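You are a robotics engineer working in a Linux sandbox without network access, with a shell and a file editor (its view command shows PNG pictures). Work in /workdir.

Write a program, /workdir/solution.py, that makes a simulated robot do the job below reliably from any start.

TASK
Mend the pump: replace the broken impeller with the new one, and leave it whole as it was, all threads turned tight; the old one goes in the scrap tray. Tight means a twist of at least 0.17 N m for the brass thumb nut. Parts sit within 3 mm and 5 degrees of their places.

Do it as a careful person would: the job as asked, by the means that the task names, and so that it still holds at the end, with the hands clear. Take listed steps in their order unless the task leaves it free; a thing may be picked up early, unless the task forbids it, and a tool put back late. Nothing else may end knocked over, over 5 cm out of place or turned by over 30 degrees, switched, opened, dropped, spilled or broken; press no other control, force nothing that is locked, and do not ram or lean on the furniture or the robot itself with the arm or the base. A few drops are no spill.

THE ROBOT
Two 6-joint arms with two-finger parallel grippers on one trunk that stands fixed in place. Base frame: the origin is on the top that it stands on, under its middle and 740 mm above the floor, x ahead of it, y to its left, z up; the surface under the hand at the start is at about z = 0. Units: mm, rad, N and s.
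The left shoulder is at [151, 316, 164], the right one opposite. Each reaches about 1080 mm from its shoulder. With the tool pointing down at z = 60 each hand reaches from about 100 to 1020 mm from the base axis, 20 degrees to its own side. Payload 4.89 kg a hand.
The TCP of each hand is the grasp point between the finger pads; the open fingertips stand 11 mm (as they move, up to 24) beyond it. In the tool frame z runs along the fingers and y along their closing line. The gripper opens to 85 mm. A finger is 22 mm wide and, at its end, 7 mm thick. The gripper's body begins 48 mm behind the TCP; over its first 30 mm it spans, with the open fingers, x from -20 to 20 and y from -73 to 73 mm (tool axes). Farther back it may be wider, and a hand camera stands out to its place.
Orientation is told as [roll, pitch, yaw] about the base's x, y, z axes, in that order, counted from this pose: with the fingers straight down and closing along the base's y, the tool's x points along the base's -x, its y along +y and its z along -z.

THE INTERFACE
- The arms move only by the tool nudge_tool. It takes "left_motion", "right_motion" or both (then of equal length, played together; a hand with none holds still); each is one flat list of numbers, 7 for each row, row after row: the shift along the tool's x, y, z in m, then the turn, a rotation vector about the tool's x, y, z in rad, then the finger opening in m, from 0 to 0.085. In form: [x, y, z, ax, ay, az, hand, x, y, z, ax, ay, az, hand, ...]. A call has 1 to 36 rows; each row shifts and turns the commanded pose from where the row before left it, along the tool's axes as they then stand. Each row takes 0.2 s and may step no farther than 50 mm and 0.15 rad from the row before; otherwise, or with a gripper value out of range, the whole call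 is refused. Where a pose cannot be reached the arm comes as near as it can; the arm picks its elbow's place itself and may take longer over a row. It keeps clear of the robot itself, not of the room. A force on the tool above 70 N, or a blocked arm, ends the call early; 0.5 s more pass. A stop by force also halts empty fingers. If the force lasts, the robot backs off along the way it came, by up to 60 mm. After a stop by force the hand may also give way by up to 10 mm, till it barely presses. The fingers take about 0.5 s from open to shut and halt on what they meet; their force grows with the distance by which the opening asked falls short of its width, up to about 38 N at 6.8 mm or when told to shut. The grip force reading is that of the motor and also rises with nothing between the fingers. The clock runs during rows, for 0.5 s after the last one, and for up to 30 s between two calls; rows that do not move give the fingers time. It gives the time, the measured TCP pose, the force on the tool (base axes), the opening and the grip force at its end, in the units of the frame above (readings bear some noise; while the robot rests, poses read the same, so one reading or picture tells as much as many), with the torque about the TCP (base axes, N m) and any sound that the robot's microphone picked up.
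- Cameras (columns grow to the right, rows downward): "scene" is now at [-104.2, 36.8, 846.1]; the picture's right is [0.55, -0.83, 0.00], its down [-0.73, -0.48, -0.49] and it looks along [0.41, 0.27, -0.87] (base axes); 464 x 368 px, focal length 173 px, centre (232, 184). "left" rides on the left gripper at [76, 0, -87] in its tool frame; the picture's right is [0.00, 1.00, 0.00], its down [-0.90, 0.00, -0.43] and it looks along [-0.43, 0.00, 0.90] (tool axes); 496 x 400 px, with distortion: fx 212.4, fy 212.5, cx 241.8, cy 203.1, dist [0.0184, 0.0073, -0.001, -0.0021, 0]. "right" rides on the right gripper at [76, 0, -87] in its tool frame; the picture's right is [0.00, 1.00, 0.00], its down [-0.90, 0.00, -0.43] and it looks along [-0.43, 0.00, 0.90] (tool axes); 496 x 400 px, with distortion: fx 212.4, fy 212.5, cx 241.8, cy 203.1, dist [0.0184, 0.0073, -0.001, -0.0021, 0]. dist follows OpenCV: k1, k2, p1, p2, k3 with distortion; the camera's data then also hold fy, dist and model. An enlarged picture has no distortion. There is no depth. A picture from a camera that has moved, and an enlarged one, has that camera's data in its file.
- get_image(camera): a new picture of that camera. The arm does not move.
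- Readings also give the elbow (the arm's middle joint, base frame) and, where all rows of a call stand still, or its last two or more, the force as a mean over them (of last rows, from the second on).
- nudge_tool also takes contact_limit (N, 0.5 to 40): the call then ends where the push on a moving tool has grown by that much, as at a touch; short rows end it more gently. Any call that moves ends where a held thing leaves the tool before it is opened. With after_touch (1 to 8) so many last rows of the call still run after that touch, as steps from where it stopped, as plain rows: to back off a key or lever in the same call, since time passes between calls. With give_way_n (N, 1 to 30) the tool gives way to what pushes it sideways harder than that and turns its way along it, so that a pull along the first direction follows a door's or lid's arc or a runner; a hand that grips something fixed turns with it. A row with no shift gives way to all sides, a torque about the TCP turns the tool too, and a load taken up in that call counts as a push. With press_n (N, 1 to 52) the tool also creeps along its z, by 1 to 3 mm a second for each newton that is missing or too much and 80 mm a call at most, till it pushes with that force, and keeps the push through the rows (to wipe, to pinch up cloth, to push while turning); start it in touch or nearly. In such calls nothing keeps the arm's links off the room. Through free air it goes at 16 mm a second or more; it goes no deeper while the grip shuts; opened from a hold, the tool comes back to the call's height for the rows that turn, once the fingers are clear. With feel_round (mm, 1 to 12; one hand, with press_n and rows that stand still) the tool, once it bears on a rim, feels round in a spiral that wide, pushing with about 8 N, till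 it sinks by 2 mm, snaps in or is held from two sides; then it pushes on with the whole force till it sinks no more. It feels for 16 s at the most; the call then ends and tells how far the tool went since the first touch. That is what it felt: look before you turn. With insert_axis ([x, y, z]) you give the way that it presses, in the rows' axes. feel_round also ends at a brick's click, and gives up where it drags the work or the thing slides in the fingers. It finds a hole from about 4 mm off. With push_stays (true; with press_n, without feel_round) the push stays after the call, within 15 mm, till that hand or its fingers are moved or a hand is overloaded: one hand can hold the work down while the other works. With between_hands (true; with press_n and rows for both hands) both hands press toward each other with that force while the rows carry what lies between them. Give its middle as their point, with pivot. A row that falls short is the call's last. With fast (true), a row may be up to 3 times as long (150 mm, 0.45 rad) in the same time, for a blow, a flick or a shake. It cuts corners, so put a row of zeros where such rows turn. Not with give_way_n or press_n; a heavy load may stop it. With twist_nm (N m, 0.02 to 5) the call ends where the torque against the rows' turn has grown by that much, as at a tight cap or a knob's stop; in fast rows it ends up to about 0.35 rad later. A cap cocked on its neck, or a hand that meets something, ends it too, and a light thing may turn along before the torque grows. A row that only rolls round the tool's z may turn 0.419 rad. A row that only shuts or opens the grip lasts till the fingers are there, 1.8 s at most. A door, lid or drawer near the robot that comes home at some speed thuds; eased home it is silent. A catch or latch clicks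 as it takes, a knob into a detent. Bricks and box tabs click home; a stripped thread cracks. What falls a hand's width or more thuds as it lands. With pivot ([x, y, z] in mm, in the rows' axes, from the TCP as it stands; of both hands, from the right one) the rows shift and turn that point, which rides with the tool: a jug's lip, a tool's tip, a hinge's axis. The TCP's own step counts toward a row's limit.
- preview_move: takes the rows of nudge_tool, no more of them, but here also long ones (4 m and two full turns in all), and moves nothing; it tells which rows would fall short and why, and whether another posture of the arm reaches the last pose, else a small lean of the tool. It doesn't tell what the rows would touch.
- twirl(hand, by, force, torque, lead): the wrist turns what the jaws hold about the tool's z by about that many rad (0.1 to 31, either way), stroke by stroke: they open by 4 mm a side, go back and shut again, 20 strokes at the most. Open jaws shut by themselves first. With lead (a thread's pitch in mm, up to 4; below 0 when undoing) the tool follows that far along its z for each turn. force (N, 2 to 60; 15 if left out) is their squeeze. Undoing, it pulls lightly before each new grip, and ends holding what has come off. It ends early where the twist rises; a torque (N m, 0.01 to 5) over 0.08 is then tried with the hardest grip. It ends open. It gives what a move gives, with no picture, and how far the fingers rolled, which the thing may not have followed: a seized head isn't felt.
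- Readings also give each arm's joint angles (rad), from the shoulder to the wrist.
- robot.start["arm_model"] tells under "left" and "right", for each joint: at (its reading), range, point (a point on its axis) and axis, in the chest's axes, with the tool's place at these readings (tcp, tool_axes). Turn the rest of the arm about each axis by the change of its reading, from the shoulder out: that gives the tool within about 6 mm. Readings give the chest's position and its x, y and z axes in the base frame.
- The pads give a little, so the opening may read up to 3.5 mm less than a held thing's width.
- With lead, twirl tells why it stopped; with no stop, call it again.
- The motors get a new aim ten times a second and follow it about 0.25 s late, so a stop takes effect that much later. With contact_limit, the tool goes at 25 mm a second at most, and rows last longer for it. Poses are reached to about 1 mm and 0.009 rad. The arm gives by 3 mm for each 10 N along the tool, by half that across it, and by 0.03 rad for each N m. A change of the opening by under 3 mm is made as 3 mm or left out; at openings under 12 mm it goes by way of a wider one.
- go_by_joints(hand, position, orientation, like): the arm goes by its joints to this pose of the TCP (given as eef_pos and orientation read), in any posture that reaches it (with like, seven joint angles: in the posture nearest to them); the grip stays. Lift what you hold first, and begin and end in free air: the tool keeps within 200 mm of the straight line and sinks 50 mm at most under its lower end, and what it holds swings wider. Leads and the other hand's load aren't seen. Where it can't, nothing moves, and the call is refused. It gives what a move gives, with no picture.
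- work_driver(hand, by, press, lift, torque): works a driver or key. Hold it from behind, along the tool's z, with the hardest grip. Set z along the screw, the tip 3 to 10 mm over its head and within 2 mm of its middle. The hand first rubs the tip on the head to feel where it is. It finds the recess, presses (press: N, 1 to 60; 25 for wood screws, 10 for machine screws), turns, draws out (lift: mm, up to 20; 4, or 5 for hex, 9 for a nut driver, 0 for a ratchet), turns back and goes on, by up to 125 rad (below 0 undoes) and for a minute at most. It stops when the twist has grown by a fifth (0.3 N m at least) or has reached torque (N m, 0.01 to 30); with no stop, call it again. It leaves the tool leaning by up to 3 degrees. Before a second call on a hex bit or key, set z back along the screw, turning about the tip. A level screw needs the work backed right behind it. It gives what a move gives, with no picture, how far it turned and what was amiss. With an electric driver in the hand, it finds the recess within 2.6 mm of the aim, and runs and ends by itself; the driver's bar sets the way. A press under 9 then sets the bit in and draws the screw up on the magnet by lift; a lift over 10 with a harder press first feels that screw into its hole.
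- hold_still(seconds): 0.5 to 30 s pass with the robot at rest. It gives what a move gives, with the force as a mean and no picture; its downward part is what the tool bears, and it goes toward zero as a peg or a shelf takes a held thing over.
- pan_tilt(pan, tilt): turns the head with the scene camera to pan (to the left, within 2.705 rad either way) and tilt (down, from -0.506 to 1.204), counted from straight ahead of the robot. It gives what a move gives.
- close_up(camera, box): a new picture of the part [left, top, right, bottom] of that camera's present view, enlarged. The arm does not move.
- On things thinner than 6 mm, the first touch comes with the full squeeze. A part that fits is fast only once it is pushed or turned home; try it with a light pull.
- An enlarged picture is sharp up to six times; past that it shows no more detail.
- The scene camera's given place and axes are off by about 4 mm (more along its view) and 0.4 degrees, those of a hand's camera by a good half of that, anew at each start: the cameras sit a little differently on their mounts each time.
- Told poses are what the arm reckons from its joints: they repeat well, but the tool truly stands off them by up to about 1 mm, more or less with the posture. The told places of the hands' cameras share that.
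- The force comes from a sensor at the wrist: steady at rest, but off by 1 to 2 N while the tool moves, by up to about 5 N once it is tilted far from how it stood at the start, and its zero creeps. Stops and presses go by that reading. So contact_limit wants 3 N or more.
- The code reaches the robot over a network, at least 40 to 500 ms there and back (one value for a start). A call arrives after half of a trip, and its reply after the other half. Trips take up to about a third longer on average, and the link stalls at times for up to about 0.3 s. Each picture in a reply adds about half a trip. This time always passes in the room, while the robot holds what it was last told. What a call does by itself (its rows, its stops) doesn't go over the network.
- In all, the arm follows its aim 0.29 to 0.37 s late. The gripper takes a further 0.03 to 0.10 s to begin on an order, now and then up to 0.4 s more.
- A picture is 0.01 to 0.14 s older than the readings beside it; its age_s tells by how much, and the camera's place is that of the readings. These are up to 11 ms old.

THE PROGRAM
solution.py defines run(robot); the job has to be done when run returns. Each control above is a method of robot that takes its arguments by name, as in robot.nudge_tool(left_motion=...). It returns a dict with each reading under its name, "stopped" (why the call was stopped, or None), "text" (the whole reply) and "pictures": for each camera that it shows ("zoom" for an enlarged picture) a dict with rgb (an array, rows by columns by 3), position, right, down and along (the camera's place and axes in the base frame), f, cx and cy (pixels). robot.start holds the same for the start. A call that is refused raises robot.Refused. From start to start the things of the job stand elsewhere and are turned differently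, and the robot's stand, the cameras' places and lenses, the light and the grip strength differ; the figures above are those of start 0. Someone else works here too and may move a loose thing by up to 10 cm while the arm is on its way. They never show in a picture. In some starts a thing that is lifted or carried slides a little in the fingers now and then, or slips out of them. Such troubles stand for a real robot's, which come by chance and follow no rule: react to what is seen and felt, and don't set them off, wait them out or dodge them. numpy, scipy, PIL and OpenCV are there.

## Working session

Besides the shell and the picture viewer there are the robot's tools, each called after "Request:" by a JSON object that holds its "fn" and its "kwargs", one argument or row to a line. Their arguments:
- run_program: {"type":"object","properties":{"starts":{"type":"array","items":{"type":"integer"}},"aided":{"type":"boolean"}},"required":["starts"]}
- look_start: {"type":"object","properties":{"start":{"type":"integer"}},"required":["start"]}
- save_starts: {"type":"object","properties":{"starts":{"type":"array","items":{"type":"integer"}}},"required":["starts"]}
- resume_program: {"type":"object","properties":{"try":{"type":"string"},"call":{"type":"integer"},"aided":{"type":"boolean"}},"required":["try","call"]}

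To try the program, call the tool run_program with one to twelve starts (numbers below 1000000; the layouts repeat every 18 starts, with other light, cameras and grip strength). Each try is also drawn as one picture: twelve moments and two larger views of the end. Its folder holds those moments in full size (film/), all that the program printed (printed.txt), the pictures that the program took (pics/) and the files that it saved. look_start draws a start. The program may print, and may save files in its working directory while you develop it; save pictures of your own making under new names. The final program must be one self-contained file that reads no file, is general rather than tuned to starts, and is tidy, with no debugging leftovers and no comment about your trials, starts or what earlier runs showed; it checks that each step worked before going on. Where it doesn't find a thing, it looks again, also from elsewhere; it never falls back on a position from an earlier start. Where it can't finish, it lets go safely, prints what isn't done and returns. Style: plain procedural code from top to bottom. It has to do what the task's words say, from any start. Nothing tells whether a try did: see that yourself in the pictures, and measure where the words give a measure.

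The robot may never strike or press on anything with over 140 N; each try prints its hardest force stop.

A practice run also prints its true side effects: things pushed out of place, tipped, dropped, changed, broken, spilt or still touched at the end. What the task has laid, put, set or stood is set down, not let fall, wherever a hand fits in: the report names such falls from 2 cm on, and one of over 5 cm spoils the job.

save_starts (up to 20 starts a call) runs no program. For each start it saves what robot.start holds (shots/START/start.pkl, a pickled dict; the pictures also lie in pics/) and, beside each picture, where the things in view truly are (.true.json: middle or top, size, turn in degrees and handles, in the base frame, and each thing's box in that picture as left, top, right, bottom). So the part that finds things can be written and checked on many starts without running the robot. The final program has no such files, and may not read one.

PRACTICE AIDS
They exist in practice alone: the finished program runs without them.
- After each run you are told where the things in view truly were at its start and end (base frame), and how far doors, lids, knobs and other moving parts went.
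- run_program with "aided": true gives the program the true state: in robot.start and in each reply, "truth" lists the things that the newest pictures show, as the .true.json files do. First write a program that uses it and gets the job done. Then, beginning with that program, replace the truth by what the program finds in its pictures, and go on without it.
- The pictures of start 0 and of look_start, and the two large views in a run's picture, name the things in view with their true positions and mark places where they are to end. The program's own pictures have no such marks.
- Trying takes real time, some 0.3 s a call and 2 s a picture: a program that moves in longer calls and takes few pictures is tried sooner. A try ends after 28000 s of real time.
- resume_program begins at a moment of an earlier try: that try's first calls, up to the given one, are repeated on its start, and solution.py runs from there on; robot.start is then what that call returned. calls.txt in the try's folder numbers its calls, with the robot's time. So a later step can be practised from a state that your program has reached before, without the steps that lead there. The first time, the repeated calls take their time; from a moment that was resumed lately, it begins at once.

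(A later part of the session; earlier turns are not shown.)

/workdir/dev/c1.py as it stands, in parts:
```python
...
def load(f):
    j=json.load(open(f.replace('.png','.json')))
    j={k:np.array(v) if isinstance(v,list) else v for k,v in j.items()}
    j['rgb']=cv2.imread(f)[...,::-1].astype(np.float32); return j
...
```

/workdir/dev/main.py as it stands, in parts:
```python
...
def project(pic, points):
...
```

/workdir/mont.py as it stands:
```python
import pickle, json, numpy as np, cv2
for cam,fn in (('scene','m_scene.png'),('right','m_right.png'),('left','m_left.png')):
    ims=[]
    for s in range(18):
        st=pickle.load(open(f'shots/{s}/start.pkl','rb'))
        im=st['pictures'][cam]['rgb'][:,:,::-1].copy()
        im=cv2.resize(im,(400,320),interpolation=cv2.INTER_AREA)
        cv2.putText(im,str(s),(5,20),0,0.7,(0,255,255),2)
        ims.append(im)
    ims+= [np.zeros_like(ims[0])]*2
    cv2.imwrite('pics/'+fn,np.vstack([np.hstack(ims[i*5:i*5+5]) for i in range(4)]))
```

Request:
{"fn": "run_program", "kwargs": {
  "starts": [4000,4001,4002,4003,4004,4005,4006,4007,4008,4009,4010,4011]
}}

```text
start 4000: the program ran to its end; ended at 959 s after 426 calls; force stops 0; side effects: none; picture: runs/038_start4000/film.png
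truly, at the start (base frame, mm): pump housing middle [343.0, 241.0, 105.0], turned -135.0 degrees; new impeller middle [383.0, 99.0, 24.0], turned 24.0 degrees; brass thumb nut middle [388.0, 268.0, 116.0], turned -135.0 degrees; brass thumb nut middle [315.0, 195.0, 116.0], turned -135.0 degrees; pump scrap top [562.0, 371.0, 15.0], turned -135.0 degrees; drain pump motor middle [350.0, 230.0, 65.0], turned -135.0 degrees; scrap tray middle [562.0, 371.0, 22.0], turned -135.0 degrees; green work board middle [343.0, 237.0, 9.0], turned -135.0 degrees
truly, at the end (base frame, mm): pump housing middle [342.0, 240.0, 104.0], turned -136.0 degrees; brass thumb nut middle [388.0, 268.0, 116.0], turned 37.0 degrees; brass thumb nut middle [315.0, 195.0, 116.0], turned 16.0 degrees; broken impeller middle [562.0, 371.0, 28.0], turned -6.0 degrees; pump scrap top [562.0, 371.0, 15.0], turned -135.0 degrees; drain pump motor middle [350.0, 230.0, 65.0], turned -135.0 degrees; green work board middle [343.0, 237.0, 9.0], turned -135.0 degrees; scrap tray middle [562.0, 371.0, 22.0], turned -135.0 degrees
Trying again: the first nut left the fingers.
Trying again: the fingers missed the first nut.
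The first nut is tightened to 0.32 N m.
The second nut is tightened to 0.35 N m.
The pump is mended.

start 4001: the program ran to its end; ended at 776 s after 313 calls; force stops 0; side effects: none; picture: runs/038_start4001/film.png
truly, at the start (base frame, mm): pump housing middle [343.0, 241.0, 105.0], turned -135.0 degrees; new impeller middle [294.0, 102.0, 24.0], turned 145.0 degrees; brass thumb nut middle [388.0, 268.0, 116.0], turned -135.0 degrees; brass thumb nut middle [315.0, 195.0, 116.0], turned -135.0 degrees; pump scrap top [562.0, 371.0, 15.0], turned -135.0 degrees; drain pump motor middle [350.0, 230.0, 65.0], turned -135.0 degrees; scrap tray middle [562.0, 371.0, 22.0], turned -135.0 degrees; green work board middle [343.0, 237.0, 9.0], turned -135.0 degrees
truly, at the end (base frame, mm): pump housing middle [343.0, 241.0, 104.0], turned -135.0 degrees; brass thumb nut middle [388.0, 268.0, 116.0], turned 60.0 degrees; brass thumb nut middle [315.0, 196.0, 116.0], turned 32.0 degrees; broken impeller middle [562.0, 370.0, 28.0], turned -16.0 degrees; pump scrap top [562.0, 371.0, 15.0], turned -135.0 degrees; drain pump motor middle [350.0, 230.0, 65.0], turned -135.0 degrees; green work board middle [343.0, 237.0, 9.0], turned -135.0 degrees; scrap tray middle [562.0, 371.0, 22.0], turned -135.0 degrees
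The first nut is tightened to 0.34 N m.
The second nut is tightened to 0.36 N m.
The pump is mended.

start 4002: the program ran to its end; ended at 817 s after 390 calls; force stops 0; side effects: none; picture: runs/038_start4002/film.png
truly, at the start (base frame, mm): pump housing middle [343.0, 241.0, 105.0], turned -135.0 degrees; new impeller middle [412.0, 127.0, 24.0], turned 29.0 degrees; brass thumb nut middle [388.0, 268.0, 116.0], turned -135.0 degrees; brass thumb nut middle [315.0, 195.0, 116.0], turned -135.0 degrees; pump scrap top [562.0, 371.0, 15.0], turned -135.0 degrees; drain pump motor middle [350.0, 230.0, 65.0], turned -135.0 degrees; green work board middle [343.0, 237.0, 9.0], turned -135.0 degrees; scrap tray middle [562.0, 371.0, 22.0], turned -135.0 degrees
truly, at the end (base frame, mm): pump housing middle [342.0, 241.0, 104.0], turned -136.0 degrees; brass thumb nut middle [388.0, 267.0, 116.0], turned 58.0 degrees; brass thumb nut middle [315.0, 195.0, 116.0], turned 131.0 degrees; broken impeller middle [563.0, 371.0, 28.0], turned 3.0 degrees; pump scrap top [562.0, 371.0, 15.0], turned -135.0 degrees; drain pump motor middle [350.0, 229.0, 65.0], turned -135.0 degrees; green work board middle [343.0, 237.0, 9.0], turned -135.0 degrees; scrap tray middle [562.0, 371.0, 22.0], turned -135.0 degrees
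The first nut is tightened to 0.35 N m.
Trying again: the fingers missed the second nut.
Trying again: the second nut left the fingers.
Trying again: the second nut has slid in the fingers.
The second nut is tightened to 0.30 N m.
The pump is mended.

start 4003: the program ran to its end; ended at 630 s after 304 calls; force stops 0; side effects: none; picture: runs/038_start4003/film.png
truly, at the start (base frame, mm): pump housing middle [343.0, 241.0, 105.0], turned -135.0 degrees; new impeller middle [277.0, 26.0, 24.0], turned -170.0 degrees; brass thumb nut middle [388.0, 268.0, 116.0], turned -135.0 degrees; brass thumb nut middle [315.0, 195.0, 116.0], turned -135.0 degrees; pump scrap top [562.0, 371.0, 15.0], turned -135.0 degrees; drain pump motor middle [350.0, 230.0, 65.0], turned -135.0 degrees; green work board middle [343.0, 237.0, 9.0], turned -135.0 degrees; scrap tray middle [562.0, 371.0, 22.0], turned -135.0 degrees
truly, at the end (base frame, mm): pump housing middle [344.0, 240.0, 104.0], turned -135.0 degrees; brass thumb nut middle [389.0, 268.0, 116.0], turned 57.0 degrees; brass thumb nut middle [316.0, 195.0, 116.0], turned 58.0 degrees; broken impeller middle [562.0, 372.0, 28.0], turned -15.0 degrees; pump scrap top [562.0, 371.0, 15.0], turned -135.0 degrees; drain pump motor middle [350.0, 229.0, 65.0], turned -135.0 degrees; green work board middle [343.0, 237.0, 9.0], turned -135.0 degrees; scrap tray middle [562.0, 371.0, 22.0], turned -135.0 degrees
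The first nut is tightened to 0.34 N m.
The second nut is tightened to 0.25 N m.
The pump is mended.

start 4004: the program ran to its end; ended at 653 s after 313 calls; force stops 0; side effects: none; picture: runs/038_start4004/film.png
truly, at the start (base frame, mm): pump housing middle [343.0, 241.0, 105.0], turned -135.0 degrees; new impeller middle [240.0, 113.0, 24.0], turned -172.0 degrees; brass thumb nut middle [388.0, 268.0, 116.0], turned -135.0 degrees; brass thumb nut middle [315.0, 195.0, 116.0], turned -135.0 degrees; pump scrap top [562.0, 371.0, 15.0], turned -135.0 degrees; scrap tray middle [562.0, 371.0, 22.0], turned -135.0 degrees; drain pump motor middle [350.0, 230.0, 65.0], turned -135.0 degrees; green work board middle [343.0, 237.0, 9.0], turned -135.0 degrees
truly, at the end (base frame, mm): pump housing middle [343.0, 241.0, 104.0], turned -136.0 degrees; brass thumb nut middle [389.0, 268.0, 116.0], turned 87.0 degrees; brass thumb nut middle [316.0, 196.0, 116.0], turned 72.0 degrees; broken impeller middle [562.0, 372.0, 28.0], turned -16.0 degrees; pump scrap top [562.0, 371.0, 15.0], turned -135.0 degrees; drain pump motor middle [350.0, 230.0, 65.0], turned -135.0 degrees; green work board middle [343.0, 237.0, 9.0], turned -135.0 degrees; scrap tray middle [562.0, 371.0, 22.0], turned -135.0 degrees
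The first nut is tightened to 0.38 N m.
The second nut is tightened to 0.35 N m.
The pump is mended.

start 4005: the program ran to its end; ended at 667 s after 320 calls; force stops 0; side effects: none; picture: runs/038_start4005/film.png
truly, at the start (base frame, mm): pump housing middle [343.0, 311.0, 105.0], turned -135.0 degrees; new impeller middle [281.0, 95.0, 24.0], turned -116.0 degrees; brass thumb nut middle [388.0, 339.0, 116.0], turned -135.0 degrees; brass thumb nut middle [315.0, 266.0, 116.0], turned -135.0 degrees; pump scrap top [562.0, 442.0, 15.0], turned -135.0 degrees; drain pump motor middle [350.0, 301.0, 65.0], turned -135.0 degrees; scrap tray middle [562.0, 442.0, 22.0], turned -135.0 degrees; green work board middle [343.0, 308.0, 9.0], turned -135.0 degrees
truly, at the end (base frame, mm): pump housing middle [342.0, 312.0, 104.0], turned -135.0 degrees; brass thumb nut middle [388.0, 339.0, 116.0], turned 78.0 degrees; brass thumb nut middle [315.0, 266.0, 116.0], turned 75.0 degrees; broken impeller middle [562.0, 443.0, 28.0], turned -30.0 degrees; pump scrap top [562.0, 442.0, 15.0], turned -135.0 degrees; drain pump motor middle [350.0, 301.0, 65.0], turned -135.0 degrees; green work board middle [343.0, 308.0, 9.0], turned -135.0 degrees; scrap tray middle [562.0, 442.0, 22.0], turned -135.0 degrees
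The first nut is tightened to 0.37 N m.
The second nut is tightened to 0.32 N m.
The pump is mended.

start 4006: the program ran to its end; ended at 1081 s after 476 calls; force stops 0; side effects: none; picture: runs/038_start4006/film.png
truly, at the start (base frame, mm): pump housing middle [343.0, 241.0, 105.0], turned -135.0 degrees; new impeller middle [292.0, 62.0, 24.0], turned 79.0 degrees; brass thumb nut middle [388.0, 268.0, 116.0], turned -135.0 degrees; pump scrap top [562.0, 371.0, 15.0], turned -135.0 degrees; scrap tray middle [562.0, 371.0, 22.0], turned -135.0 degrees; drain pump motor middle [350.0, 230.0, 65.0], turned -135.0 degrees; green work board middle [343.0, 237.0, 9.0], turned -135.0 degrees
truly, at the end (base frame, mm): pump housing middle [342.0, 241.0, 104.0], turned -136.0 degrees; brass thumb nut middle [388.0, 268.0, 116.0], turned 36.0 degrees; brass thumb nut middle [315.0, 196.0, 116.0], turned 72.0 degrees; broken impeller middle [564.0, 372.0, 28.0], turned -15.0 degrees; pump scrap top [562.0, 371.0, 15.0], turned -135.0 degrees; drain pump motor middle [350.0, 230.0, 65.0], turned -135.0 degrees; green work board middle [343.0, 237.0, 9.0], turned -135.0 degrees; scrap tray middle [562.0, 371.0, 22.0], turned -135.0 degrees
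Trying again: the first nut left the fingers.
Trying again: the first nut left the fingers.
Trying again: the first nut left the fingers.
Trying again: the first nut left the fingers.
The first nut is tightened to 0.29 N m.
The second nut is tightened to 0.33 N m.
The pump is mended.

start 4007: the program ran to its end; ended at 680 s after 305 calls; force stops 0; side effects: none; picture: runs/038_start4007/film.png
truly, at the start (base frame, mm): pump housing middle [343.0, 241.0, 105.0], turned -135.0 degrees; new impeller middle [390.0, 120.0, 24.0], turned -18.0 degrees; brass thumb nut middle [388.0, 268.0, 116.0], turned -135.0 degrees; brass thumb nut middle [315.0, 195.0, 116.0], turned -135.0 degrees; pump scrap top [562.0, 371.0, 15.0], turned -135.0 degrees; scrap tray middle [562.0, 371.0, 22.0], turned -135.0 degrees; drain pump motor middle [350.0, 230.0, 65.0], turned -135.0 degrees; green work board middle [343.0, 237.0, 9.0], turned -135.0 degrees
truly, at the end (base frame, mm): pump housing middle [343.0, 241.0, 104.0], turned -135.0 degrees; brass thumb nut middle [388.0, 268.0, 116.0], turned 57.0 degrees; brass thumb nut middle [315.0, 196.0, 116.0], turned 86.0 degrees; broken impeller middle [563.0, 372.0, 28.0], turned -15.0 degrees; pump scrap top [562.0, 371.0, 15.0], turned -135.0 degrees; drain pump motor middle [350.0, 230.0, 65.0], turned -135.0 degrees; green work board middle [343.0, 237.0, 9.0], turned -135.0 degrees; scrap tray middle [562.0, 371.0, 22.0], turned -135.0 degrees
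The first nut is tightened to 0.35 N m.
The second nut is tightened to 0.29 N m.
The pump is mended.

start 4008: the program ran to its end; ended at 668 s after 314 calls; force stops 0; side effects: none; picture: runs/038_start4008/film.png
truly, at the start (base frame, mm): pump housing middle [343.0, 241.0, 105.0], turned -135.0 degrees; new impeller middle [334.0, 36.0, 24.0], turned 125.0 degrees; brass thumb nut middle [388.0, 268.0, 116.0], turned -135.0 degrees; brass thumb nut middle [315.0, 195.0, 116.0], turned -135.0 degrees; pump scrap top [562.0, 371.0, 15.0], turned -135.0 degrees; drain pump motor middle [350.0, 230.0, 65.0], turned -135.0 degrees; green work board middle [343.0, 237.0, 9.0], turned -135.0 degrees
truly, at the end (base frame, mm): pump housing middle [343.0, 241.0, 104.0], turned -135.0 degrees; brass thumb nut middle [388.0, 268.0, 116.0], turned 72.0 degrees; brass thumb nut middle [315.0, 195.0, 116.0], turned 63.0 degrees; broken impeller middle [562.0, 372.0, 28.0], turned 1.0 degrees; pump scrap top [562.0, 371.0, 15.0], turned -135.0 degrees; drain pump motor middle [350.0, 230.0, 65.0], turned -135.0 degrees; green work board middle [343.0, 237.0, 9.0], turned -135.0 degrees; scrap tray middle [562.0, 371.0, 22.0], turned -135.0 degrees
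The first nut is tightened to 0.35 N m.
The second nut is tightened to 0.33 N m.
The pump is mended.

start 4009: the program ran to its end; ended at 689 s after 310 calls; force stops 0; side effects: none; picture: runs/038_start4009/film.png
truly, at the start (base frame, mm): pump housing middle [343.0, 241.0, 105.0], turned -135.0 degrees; new impeller middle [335.0, 35.0, 24.0], turned -91.0 degrees; brass thumb nut middle [388.0, 268.0, 116.0], turned -135.0 degrees; brass thumb nut middle [315.0, 195.0, 116.0], turned -135.0 degrees; pump scrap top [562.0, 371.0, 15.0], turned -135.0 degrees; scrap tray middle [562.0, 371.0, 22.0], turned -135.0 degrees; drain pump motor middle [350.0, 230.0, 65.0], turned -135.0 degrees; green work board middle [343.0, 237.0, 9.0], turned -135.0 degrees
truly, at the end (base frame, mm): pump housing middle [343.0, 241.0, 104.0], turned -135.0 degrees; brass thumb nut middle [388.0, 268.0, 116.0], turned 75.0 degrees; brass thumb nut middle [315.0, 195.0, 116.0], turned 69.0 degrees; broken impeller middle [562.0, 370.0, 28.0], turned -28.0 degrees; pump scrap top [562.0, 371.0, 15.0], turned -135.0 degrees; drain pump motor middle [350.0, 230.0, 65.0], turned -135.0 degrees; green work board middle [343.0, 237.0, 9.0], turned -135.0 degrees; scrap tray middle [562.0, 371.0, 22.0], turned -135.0 degrees
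The first nut is tightened to 0.33 N m.
The second nut is tightened to 0.29 N m.
The pump is mended.

start 4010: the program ran to its end; ended at 669 s after 306 calls; force stops 0; side effects: none; picture: runs/038_start4010/film.png
truly, at the start (base frame, mm): pump housing middle [343.0, 241.0, 105.0], turned -135.0 degrees; new impeller middle [286.0, 45.0, 24.0], turned 54.0 degrees; brass thumb nut middle [388.0, 268.0, 116.0], turned -135.0 degrees; brass thumb nut middle [315.0, 195.0, 116.0], turned -135.0 degrees; pump scrap top [562.0, 371.0, 15.0], turned -135.0 degrees; drain pump motor middle [350.0, 230.0, 65.0], turned -135.0 degrees; green work board middle [343.0, 237.0, 9.0], turned -135.0 degrees; scrap tray middle [562.0, 371.0, 22.0], turned -135.0 degrees
truly, at the end (base frame, mm): pump housing middle [344.0, 241.0, 104.0], turned -135.0 degrees; brass thumb nut middle [389.0, 268.0, 116.0], turned 63.0 degrees; brass thumb nut middle [316.0, 196.0, 116.0], turned 69.0 degrees; broken impeller middle [562.0, 370.0, 28.0], turned -16.0 degrees; pump scrap top [563.0, 371.0, 15.0], turned -135.0 degrees; drain pump motor middle [351.0, 230.0, 65.0], turned -135.0 degrees; green work board middle [343.0, 237.0, 9.0], turned -135.0 degrees; scrap tray middle [563.0, 371.0, 22.0], turned -135.0 degrees
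The first nut is tightened to 0.25 N m.
The second nut is tightened to 0.29 N m.
The pump is mended.

start 4011: the program ran to its end; ended at 864 s after 352 calls; force stops 0; side effects: none; picture: runs/038_start4011/film.png
truly, at the start (base frame, mm): pump housing middle [343.0, 311.0, 105.0], turned -135.0 degrees; new impeller middle [257.0, 227.0, 24.0], turned 50.0 degrees; brass thumb nut middle [388.0, 339.0, 116.0], turned -135.0 degrees; brass thumb nut middle [315.0, 266.0, 116.0], turned -135.0 degrees; pump scrap top [562.0, 442.0, 15.0], turned -135.0 degrees; scrap tray middle [562.0, 442.0, 22.0], turned -135.0 degrees; drain pump motor middle [350.0, 301.0, 65.0], turned -135.0 degrees; green work board middle [343.0, 308.0, 9.0], turned -135.0 degrees
truly, at the end (base frame, mm): pump housing middle [343.0, 312.0, 104.0], turned -135.0 degrees; brass thumb nut middle [388.0, 339.0, 116.0], turned 84.0 degrees; brass thumb nut middle [315.0, 267.0, 116.0], turned 89.0 degrees; broken impeller middle [562.0, 443.0, 28.0], turned -23.0 degrees; pump scrap top [562.0, 442.0, 15.0], turned -135.0 degrees; drain pump motor middle [350.0, 301.0, 65.0], turned -135.0 degrees; green work board middle [343.0, 308.0, 9.0], turned -135.0 degrees; scrap tray middle [562.0, 442.0, 22.0], turned -135.0 degrees
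Trying again: the fingers missed the new impeller.
The first nut is tightened to 0.36 N m.
The second nut is tightened to 0.33 N m.
The pump is mended.
```

View /workdir/runs/038_start4006/film.png

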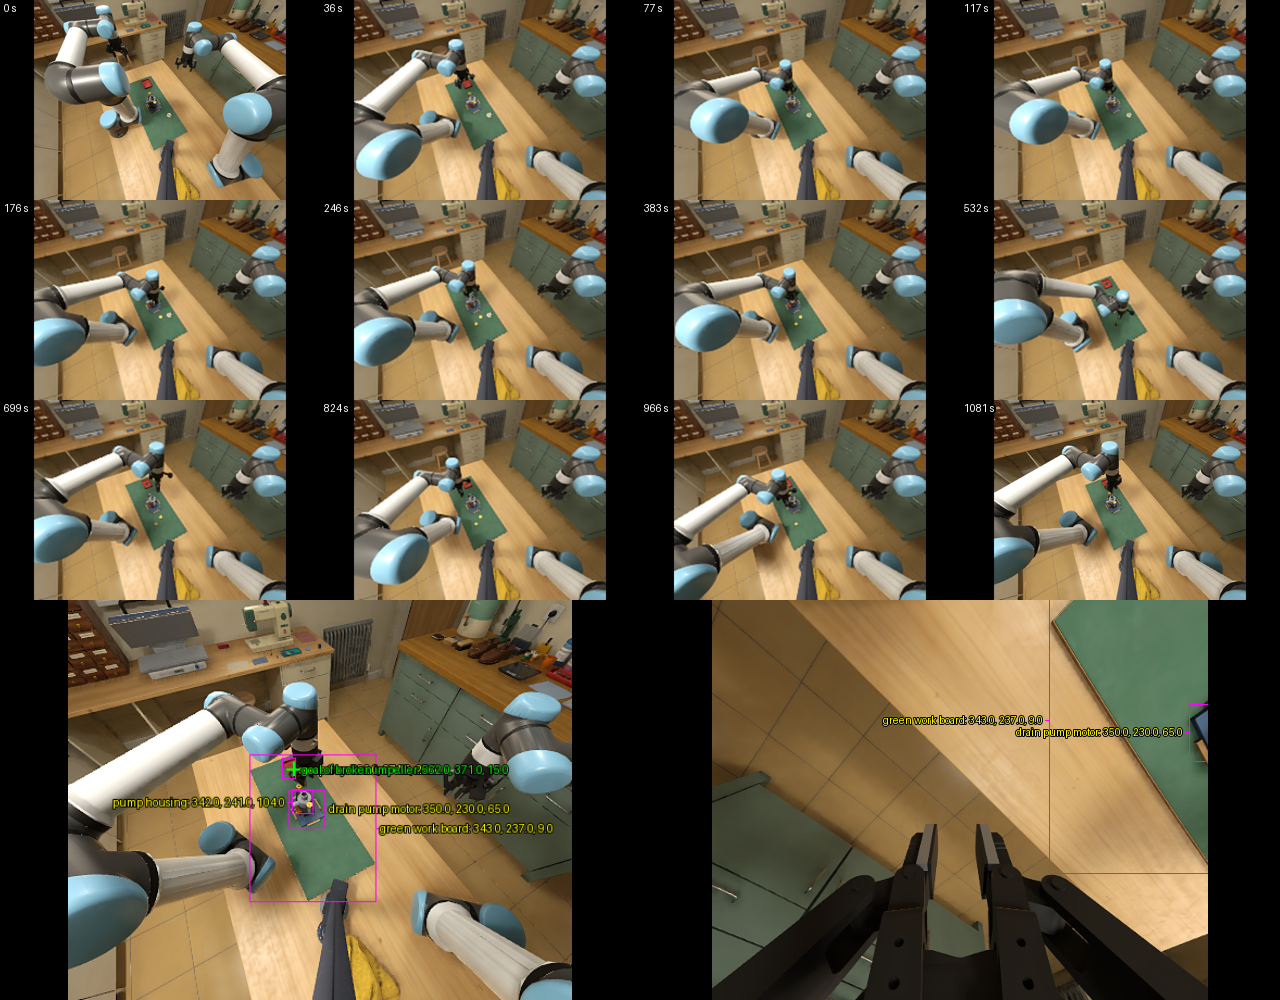

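```bash
cd /workdir; ls runs/038_start4006 ; ls runs/038_start4006/pics | grep -c png; ls runs/038_start4001/pics | grep png | tr '\n' ' '; echo; head -5 runs/038_start4006/calls.txt; cat dev/mont.py; cat runs/038_start4001/pics/$(ls runs/038_start4001/pics | grep zoom.json | head -1)
```

```text
calls.txt
film
film.png
pics
printed.txt
solution.py
98
000_left.png 000_right.png 000_scene.png 004_left.png 012_zoom.png 015_zoom.png 017_zoom.png 020_zoom.png 022_zoom.png 025_zoom.png 027_left.png 030_left.png 032_zoom.png 035_zoom.png 081_zoom.png 084_zoom.png 124_zoom.png 127_zoom.png 138_zoom.png 141_zoom.png 169_left.png 175_left.png 178_zoom.png 180_zoom.png 182_left.png 184_zoom.png 186_left.png 189_zoom.png 216_zoom.png 218_zoom.png 220_zoom.png 222_zoom.png 224_left.png 225_zoom.png 228_zoom.png 233_zoom.png 236_zoom.png 238_zoom.png 244_zoom.png 246_zoom.png 248_left.png 250_zoom.png 256_zoom.png 259_zoom.png 267_zoom.png 298_zoom.png 300_zoom.png 302_zoom.png 304_zoom.png 307_left.png 309_zoom.png 314_zoom.png 317_zoom.png 325_zoom.png 359_zoom.png 361_zoom.png 
1 2.6 s nudge_tool
2 5.9 s nudge_tool
3 6.0 s get_image
4 8.6 s nudge_tool
5 11.2 s nudge_tool
import sys,cv2,numpy as np
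out=sys.argv[1];cols=int(sys.argv[2]);sc=float(sys.argv[3]);fs=sys.argv[4:]
W,H=int(496*sc),int(400*sc)
ims=[]
for f in fs:
    im=cv2.imread(f)
    k=min(W/im.shape[1],H/im.shape[0])
    im=cv2.resize(im,None,fx=k,fy=k,interpolation=cv2.INTER_CUBIC if k>1 else cv2.INTER_AREA)[:H,:W]
    c=np.zeros((H,W,3),np.uint8);c[:im.shape[0],:im.shape[1]]=im
    cv2.putText(c,'/'.join(f.split('/')[-3:]).replace('/pics','').replace('.png',''),(4,14),0,0.45,(0,255,255),1)
    ims.append(c)
while len(ims)%cols: ims.append(np.zeros_like(ims[0]))
cv2.imwrite(out,np.vstack([np.hstack(ims[i:i+cols]) for i in range(0,len(ims),cols)]))
{"position": [399.8, 173.3, 272.3], "right": [-0.7919, -0.6106, 0.0058], "down": [-0.5481, 0.7151, 0.4338], "along": [-0.269, 0.3403, -0.9011], "f": 423.2, "cx": 256.4, "cy": 225.4, "age_s": 0.049}
```

```bash
cd /workdir; cat > /tmp/chk.py <<'P'
import sys,glob,json,cv2,numpy as np
sys.path.insert(0,'/workdir/dev'); import main as m
tiles=[]
for s in range(4000,4012):
    shaft=np.array([350,301 if s in(4005,4011) else 230,85.])
    best=None
    for f in sorted(glob.glob(f'runs/038_start{s}/pics/*_left.json')):
        j={k:(np.array(v) if isinstance(v,list) else v) for k,v in json.load(open(f)).items()}
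        if (j['position']-shaft)[:2]@[.707,.707]>40 and abs(j['position'][2]-317)<6: best=(f,j)
    f,j=best
    j0=json.load(open(f'runs/038_start{s}/pics/000_left.json'))
    j={**j0,**j}
    u,v=m.project(j,[shaft]); im=cv2.imread(f.replace('.json','.png'))
    t=cv2.resize(cv2.getRectSubPix(im,(130,130),(float(u[0]),float(v[0]))),(260,260),interpolation=cv2.INTER_CUBIC)
    cv2.putText(t,f'{s} {f.split("/")[-1][:3]}',(4,14),0,0.5,(0,255,255),1); tiles.append(t)
cv2.imwrite('/tmp/imp.png',np.vstack([np.hstack(tiles[i:i+4]) for i in range(0,12,4)]))
P
python3 /tmp/chk.py; ls runs/038_start4006/pics | grep png | tr '\n' ' ' | cut -c1-900; echo; ls runs/038_start4011/pics | grep png | tr '\n' ' '
```

```text
000_left.png 000_right.png 000_scene.png 004_left.png 012_zoom.png 015_zoom.png 017_zoom.png 020_zoom.png 022_zoom.png 025_zoom.png 027_left.png 030_left.png 032_zoom.png 035_zoom.png 078_zoom.png 081_zoom.png 121_zoom.png 123_zoom.png 135_zoom.png 137_zoom.png 169_left.png 176_left.png 178_zoom.png 181_zoom.png 183_left.png 185_zoom.png 208_zoom.png 210_zoom.png 212_zoom.png 215_zoom.png 217_left.png 218_zoom.png 220_zoom.png 225_zoom.png 228_zoom.png 237_zoom.png 243_zoom.png 245_zoom.png 247_left.png 249_zoom.png 254_zoom.png 260_left.png 262_left.png 264_left.png 266_zoom.png 268_zoom.png 270_zoom.png 287_left.png 289_left.png 291_left.png 293_zoom.png 295_zoom.png 297_zoom.png 313_left.png 315_left.png 317_left.png 319_zoom.png 321_zoom.png 323_zoom.png 342_left.png 344_left.png 346_left.png 348_zoom.png 350_zoom.png 352_zoom.png 355_left.png 357_left.png 359_left.png 361_zoom.png 3

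000_left.png 000_right.png 000_scene.png 004_left.png 012_zoom.png 015_zoom.png 017_zoom.png 020_zoom.png 022_zoom.png 025_zoom.png 027_left.png 030_left.png 032_zoom.png 035_zoom.png 078_zoom.png 081_zoom.png 118_zoom.png 121_zoom.png 133_zoom.png 136_zoom.png 164_left.png 170_left.png 173_zoom.png 175_zoom.png 177_left.png 179_zoom.png 188_left.png 190_left.png 192_left.png 194_zoom.png 197_zoom.png 199_zoom.png 217_zoom.png 219_zoom.png 221_zoom.png 223_zoom.png 225_left.png 228_zoom.png 251_zoom.png 253_zoom.png 256_zoom.png 258_zoom.png 260_zoom.png 262_zoom.png 264_left.png 265_zoom.png 267_zoom.png 272_zoom.png 276_zoom.png 282_zoom.png 288_zoom.png 290_zoom.png 292_left.png 294_zoom.png 299_zoom.png 302_zoom.png 304_zoom.png 339_zoom.png 341_zoom.png 343_zoom.png 345_zoom.png 348_zoom.png 350_left.png 352_zoom.png 357_zoom.png 360_zoom.png 368_zoom.png 399_zoom.png 401_zoom.png 
```

View /tmp/imp.png

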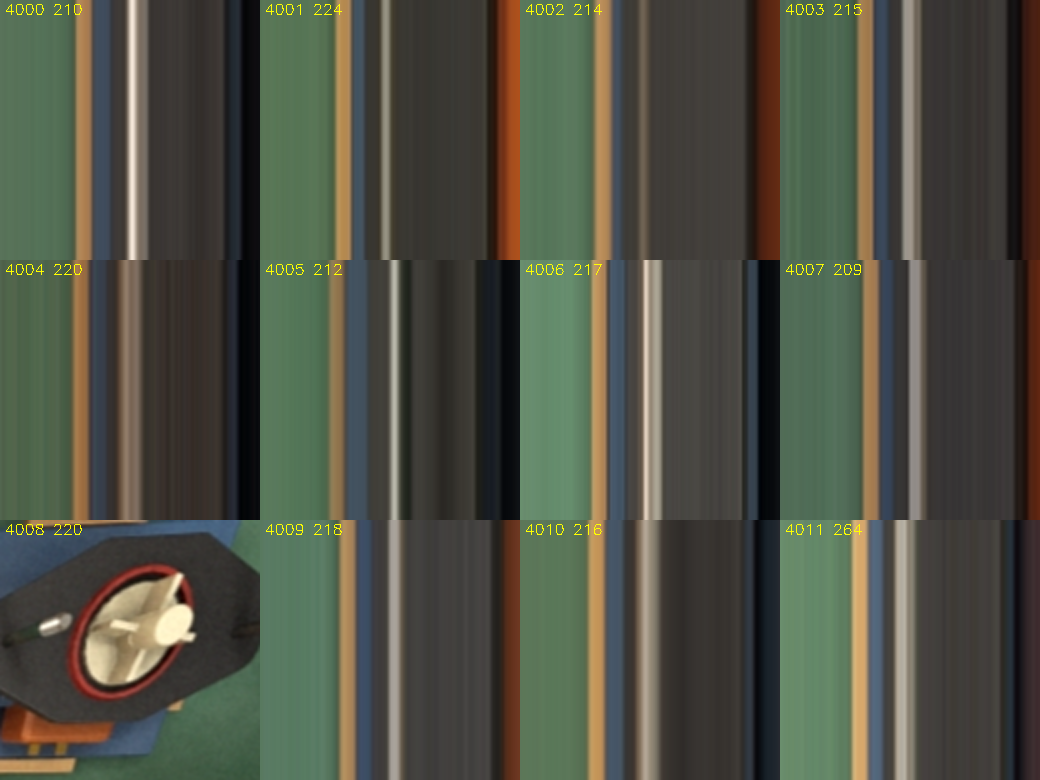

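```bash
cd /workdir; L=""; for p in 4000:210 4001:224 4002:214 4003:215 4004:220 4005:212 4006:217 4007:209 4008:220 4009:218 4010:216 4011:264; do s=${p%:*}; n=${p#*:}; f=$(ls runs/038_start$s/pics/*_zoom.png | awk -F/ -v n=$n '$4+0>n' | sed -n 4p); L="$L $f"; done; python3 dev/mont.py /tmp/imp.png 4 0.6 $L; python3 dev/mont.py /tmp/tr.png 4 0.6 runs/038_start4006/pics/{254,268,295,321,350}_zoom.png runs/038_start4011/pics/{177_left,179_zoom,188_left}.png
```

```text
(no output)
```

View /tmp/imp.png

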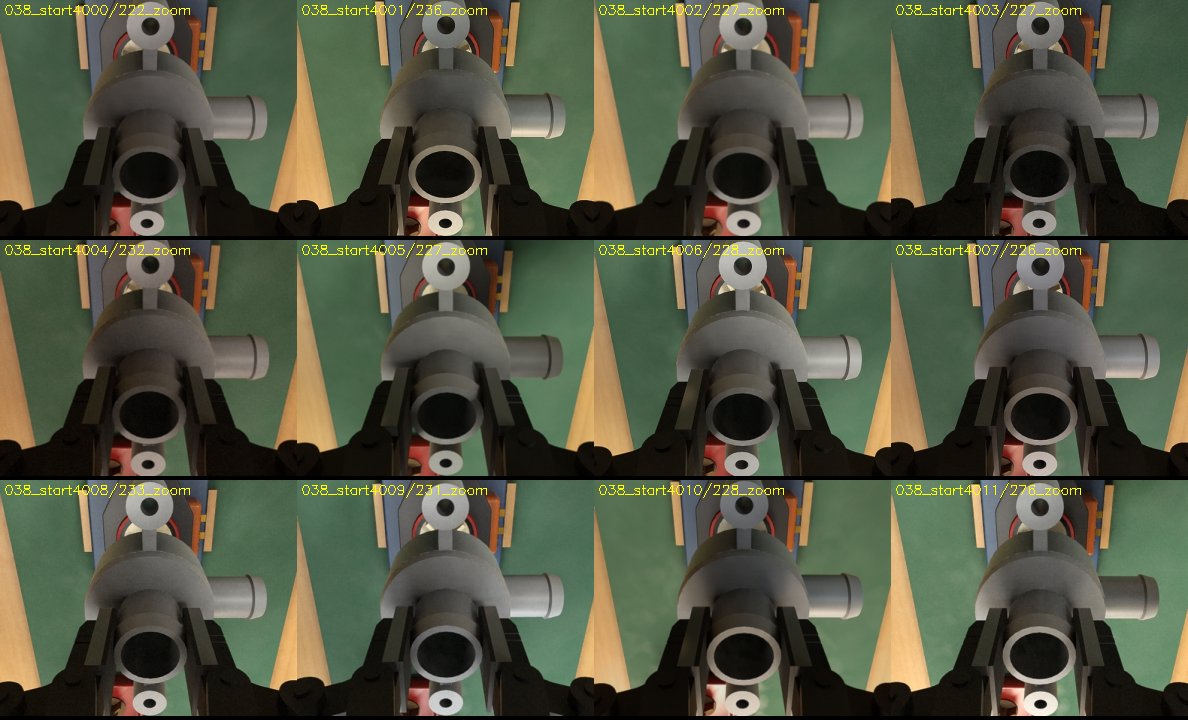

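View /tmp/tr.png

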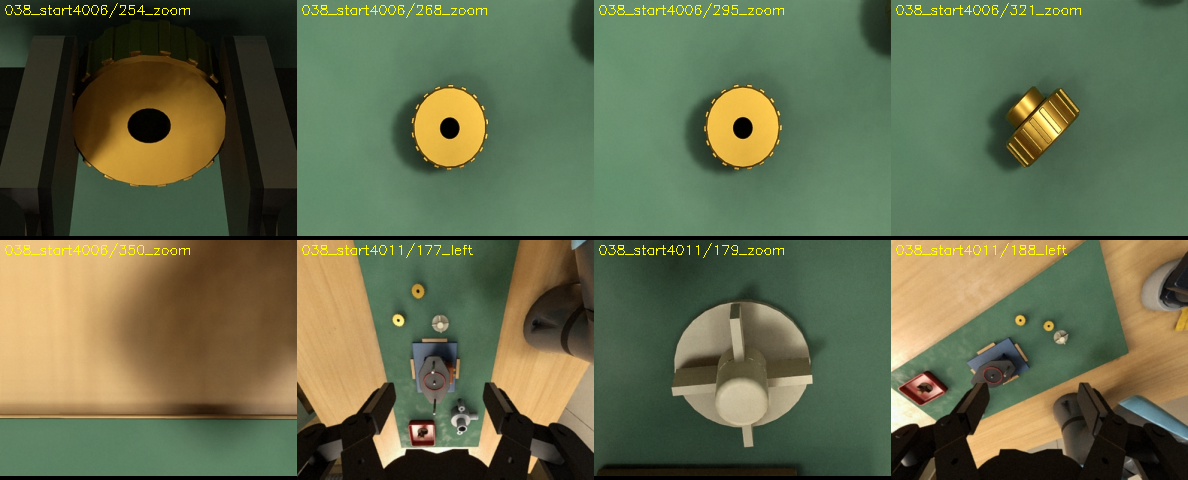

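```bash
cd /workdir; cmp solution.py runs/038_start4000/solution.py && echo "solution.py is the file that was tried"; cat runs/038_start40*/printed.txt | grep "Trying\|Stopped\|not clear" | sed 's/first //;s/second //' | sort | uniq -c; grep -h -o "0\.[0-9]* N m" runs/038_start40*/printed.txt | sort | sed -n '1p;$p'
```

```text
solution.py is the file that was tried
      1 Trying again: the fingers missed the new impeller.
      2 Trying again: the fingers missed the nut.
      1 Trying again: the nut has slid in the fingers.
      6 Trying again: the nut left the fingers.
0.25 N m
0.38 N m
```

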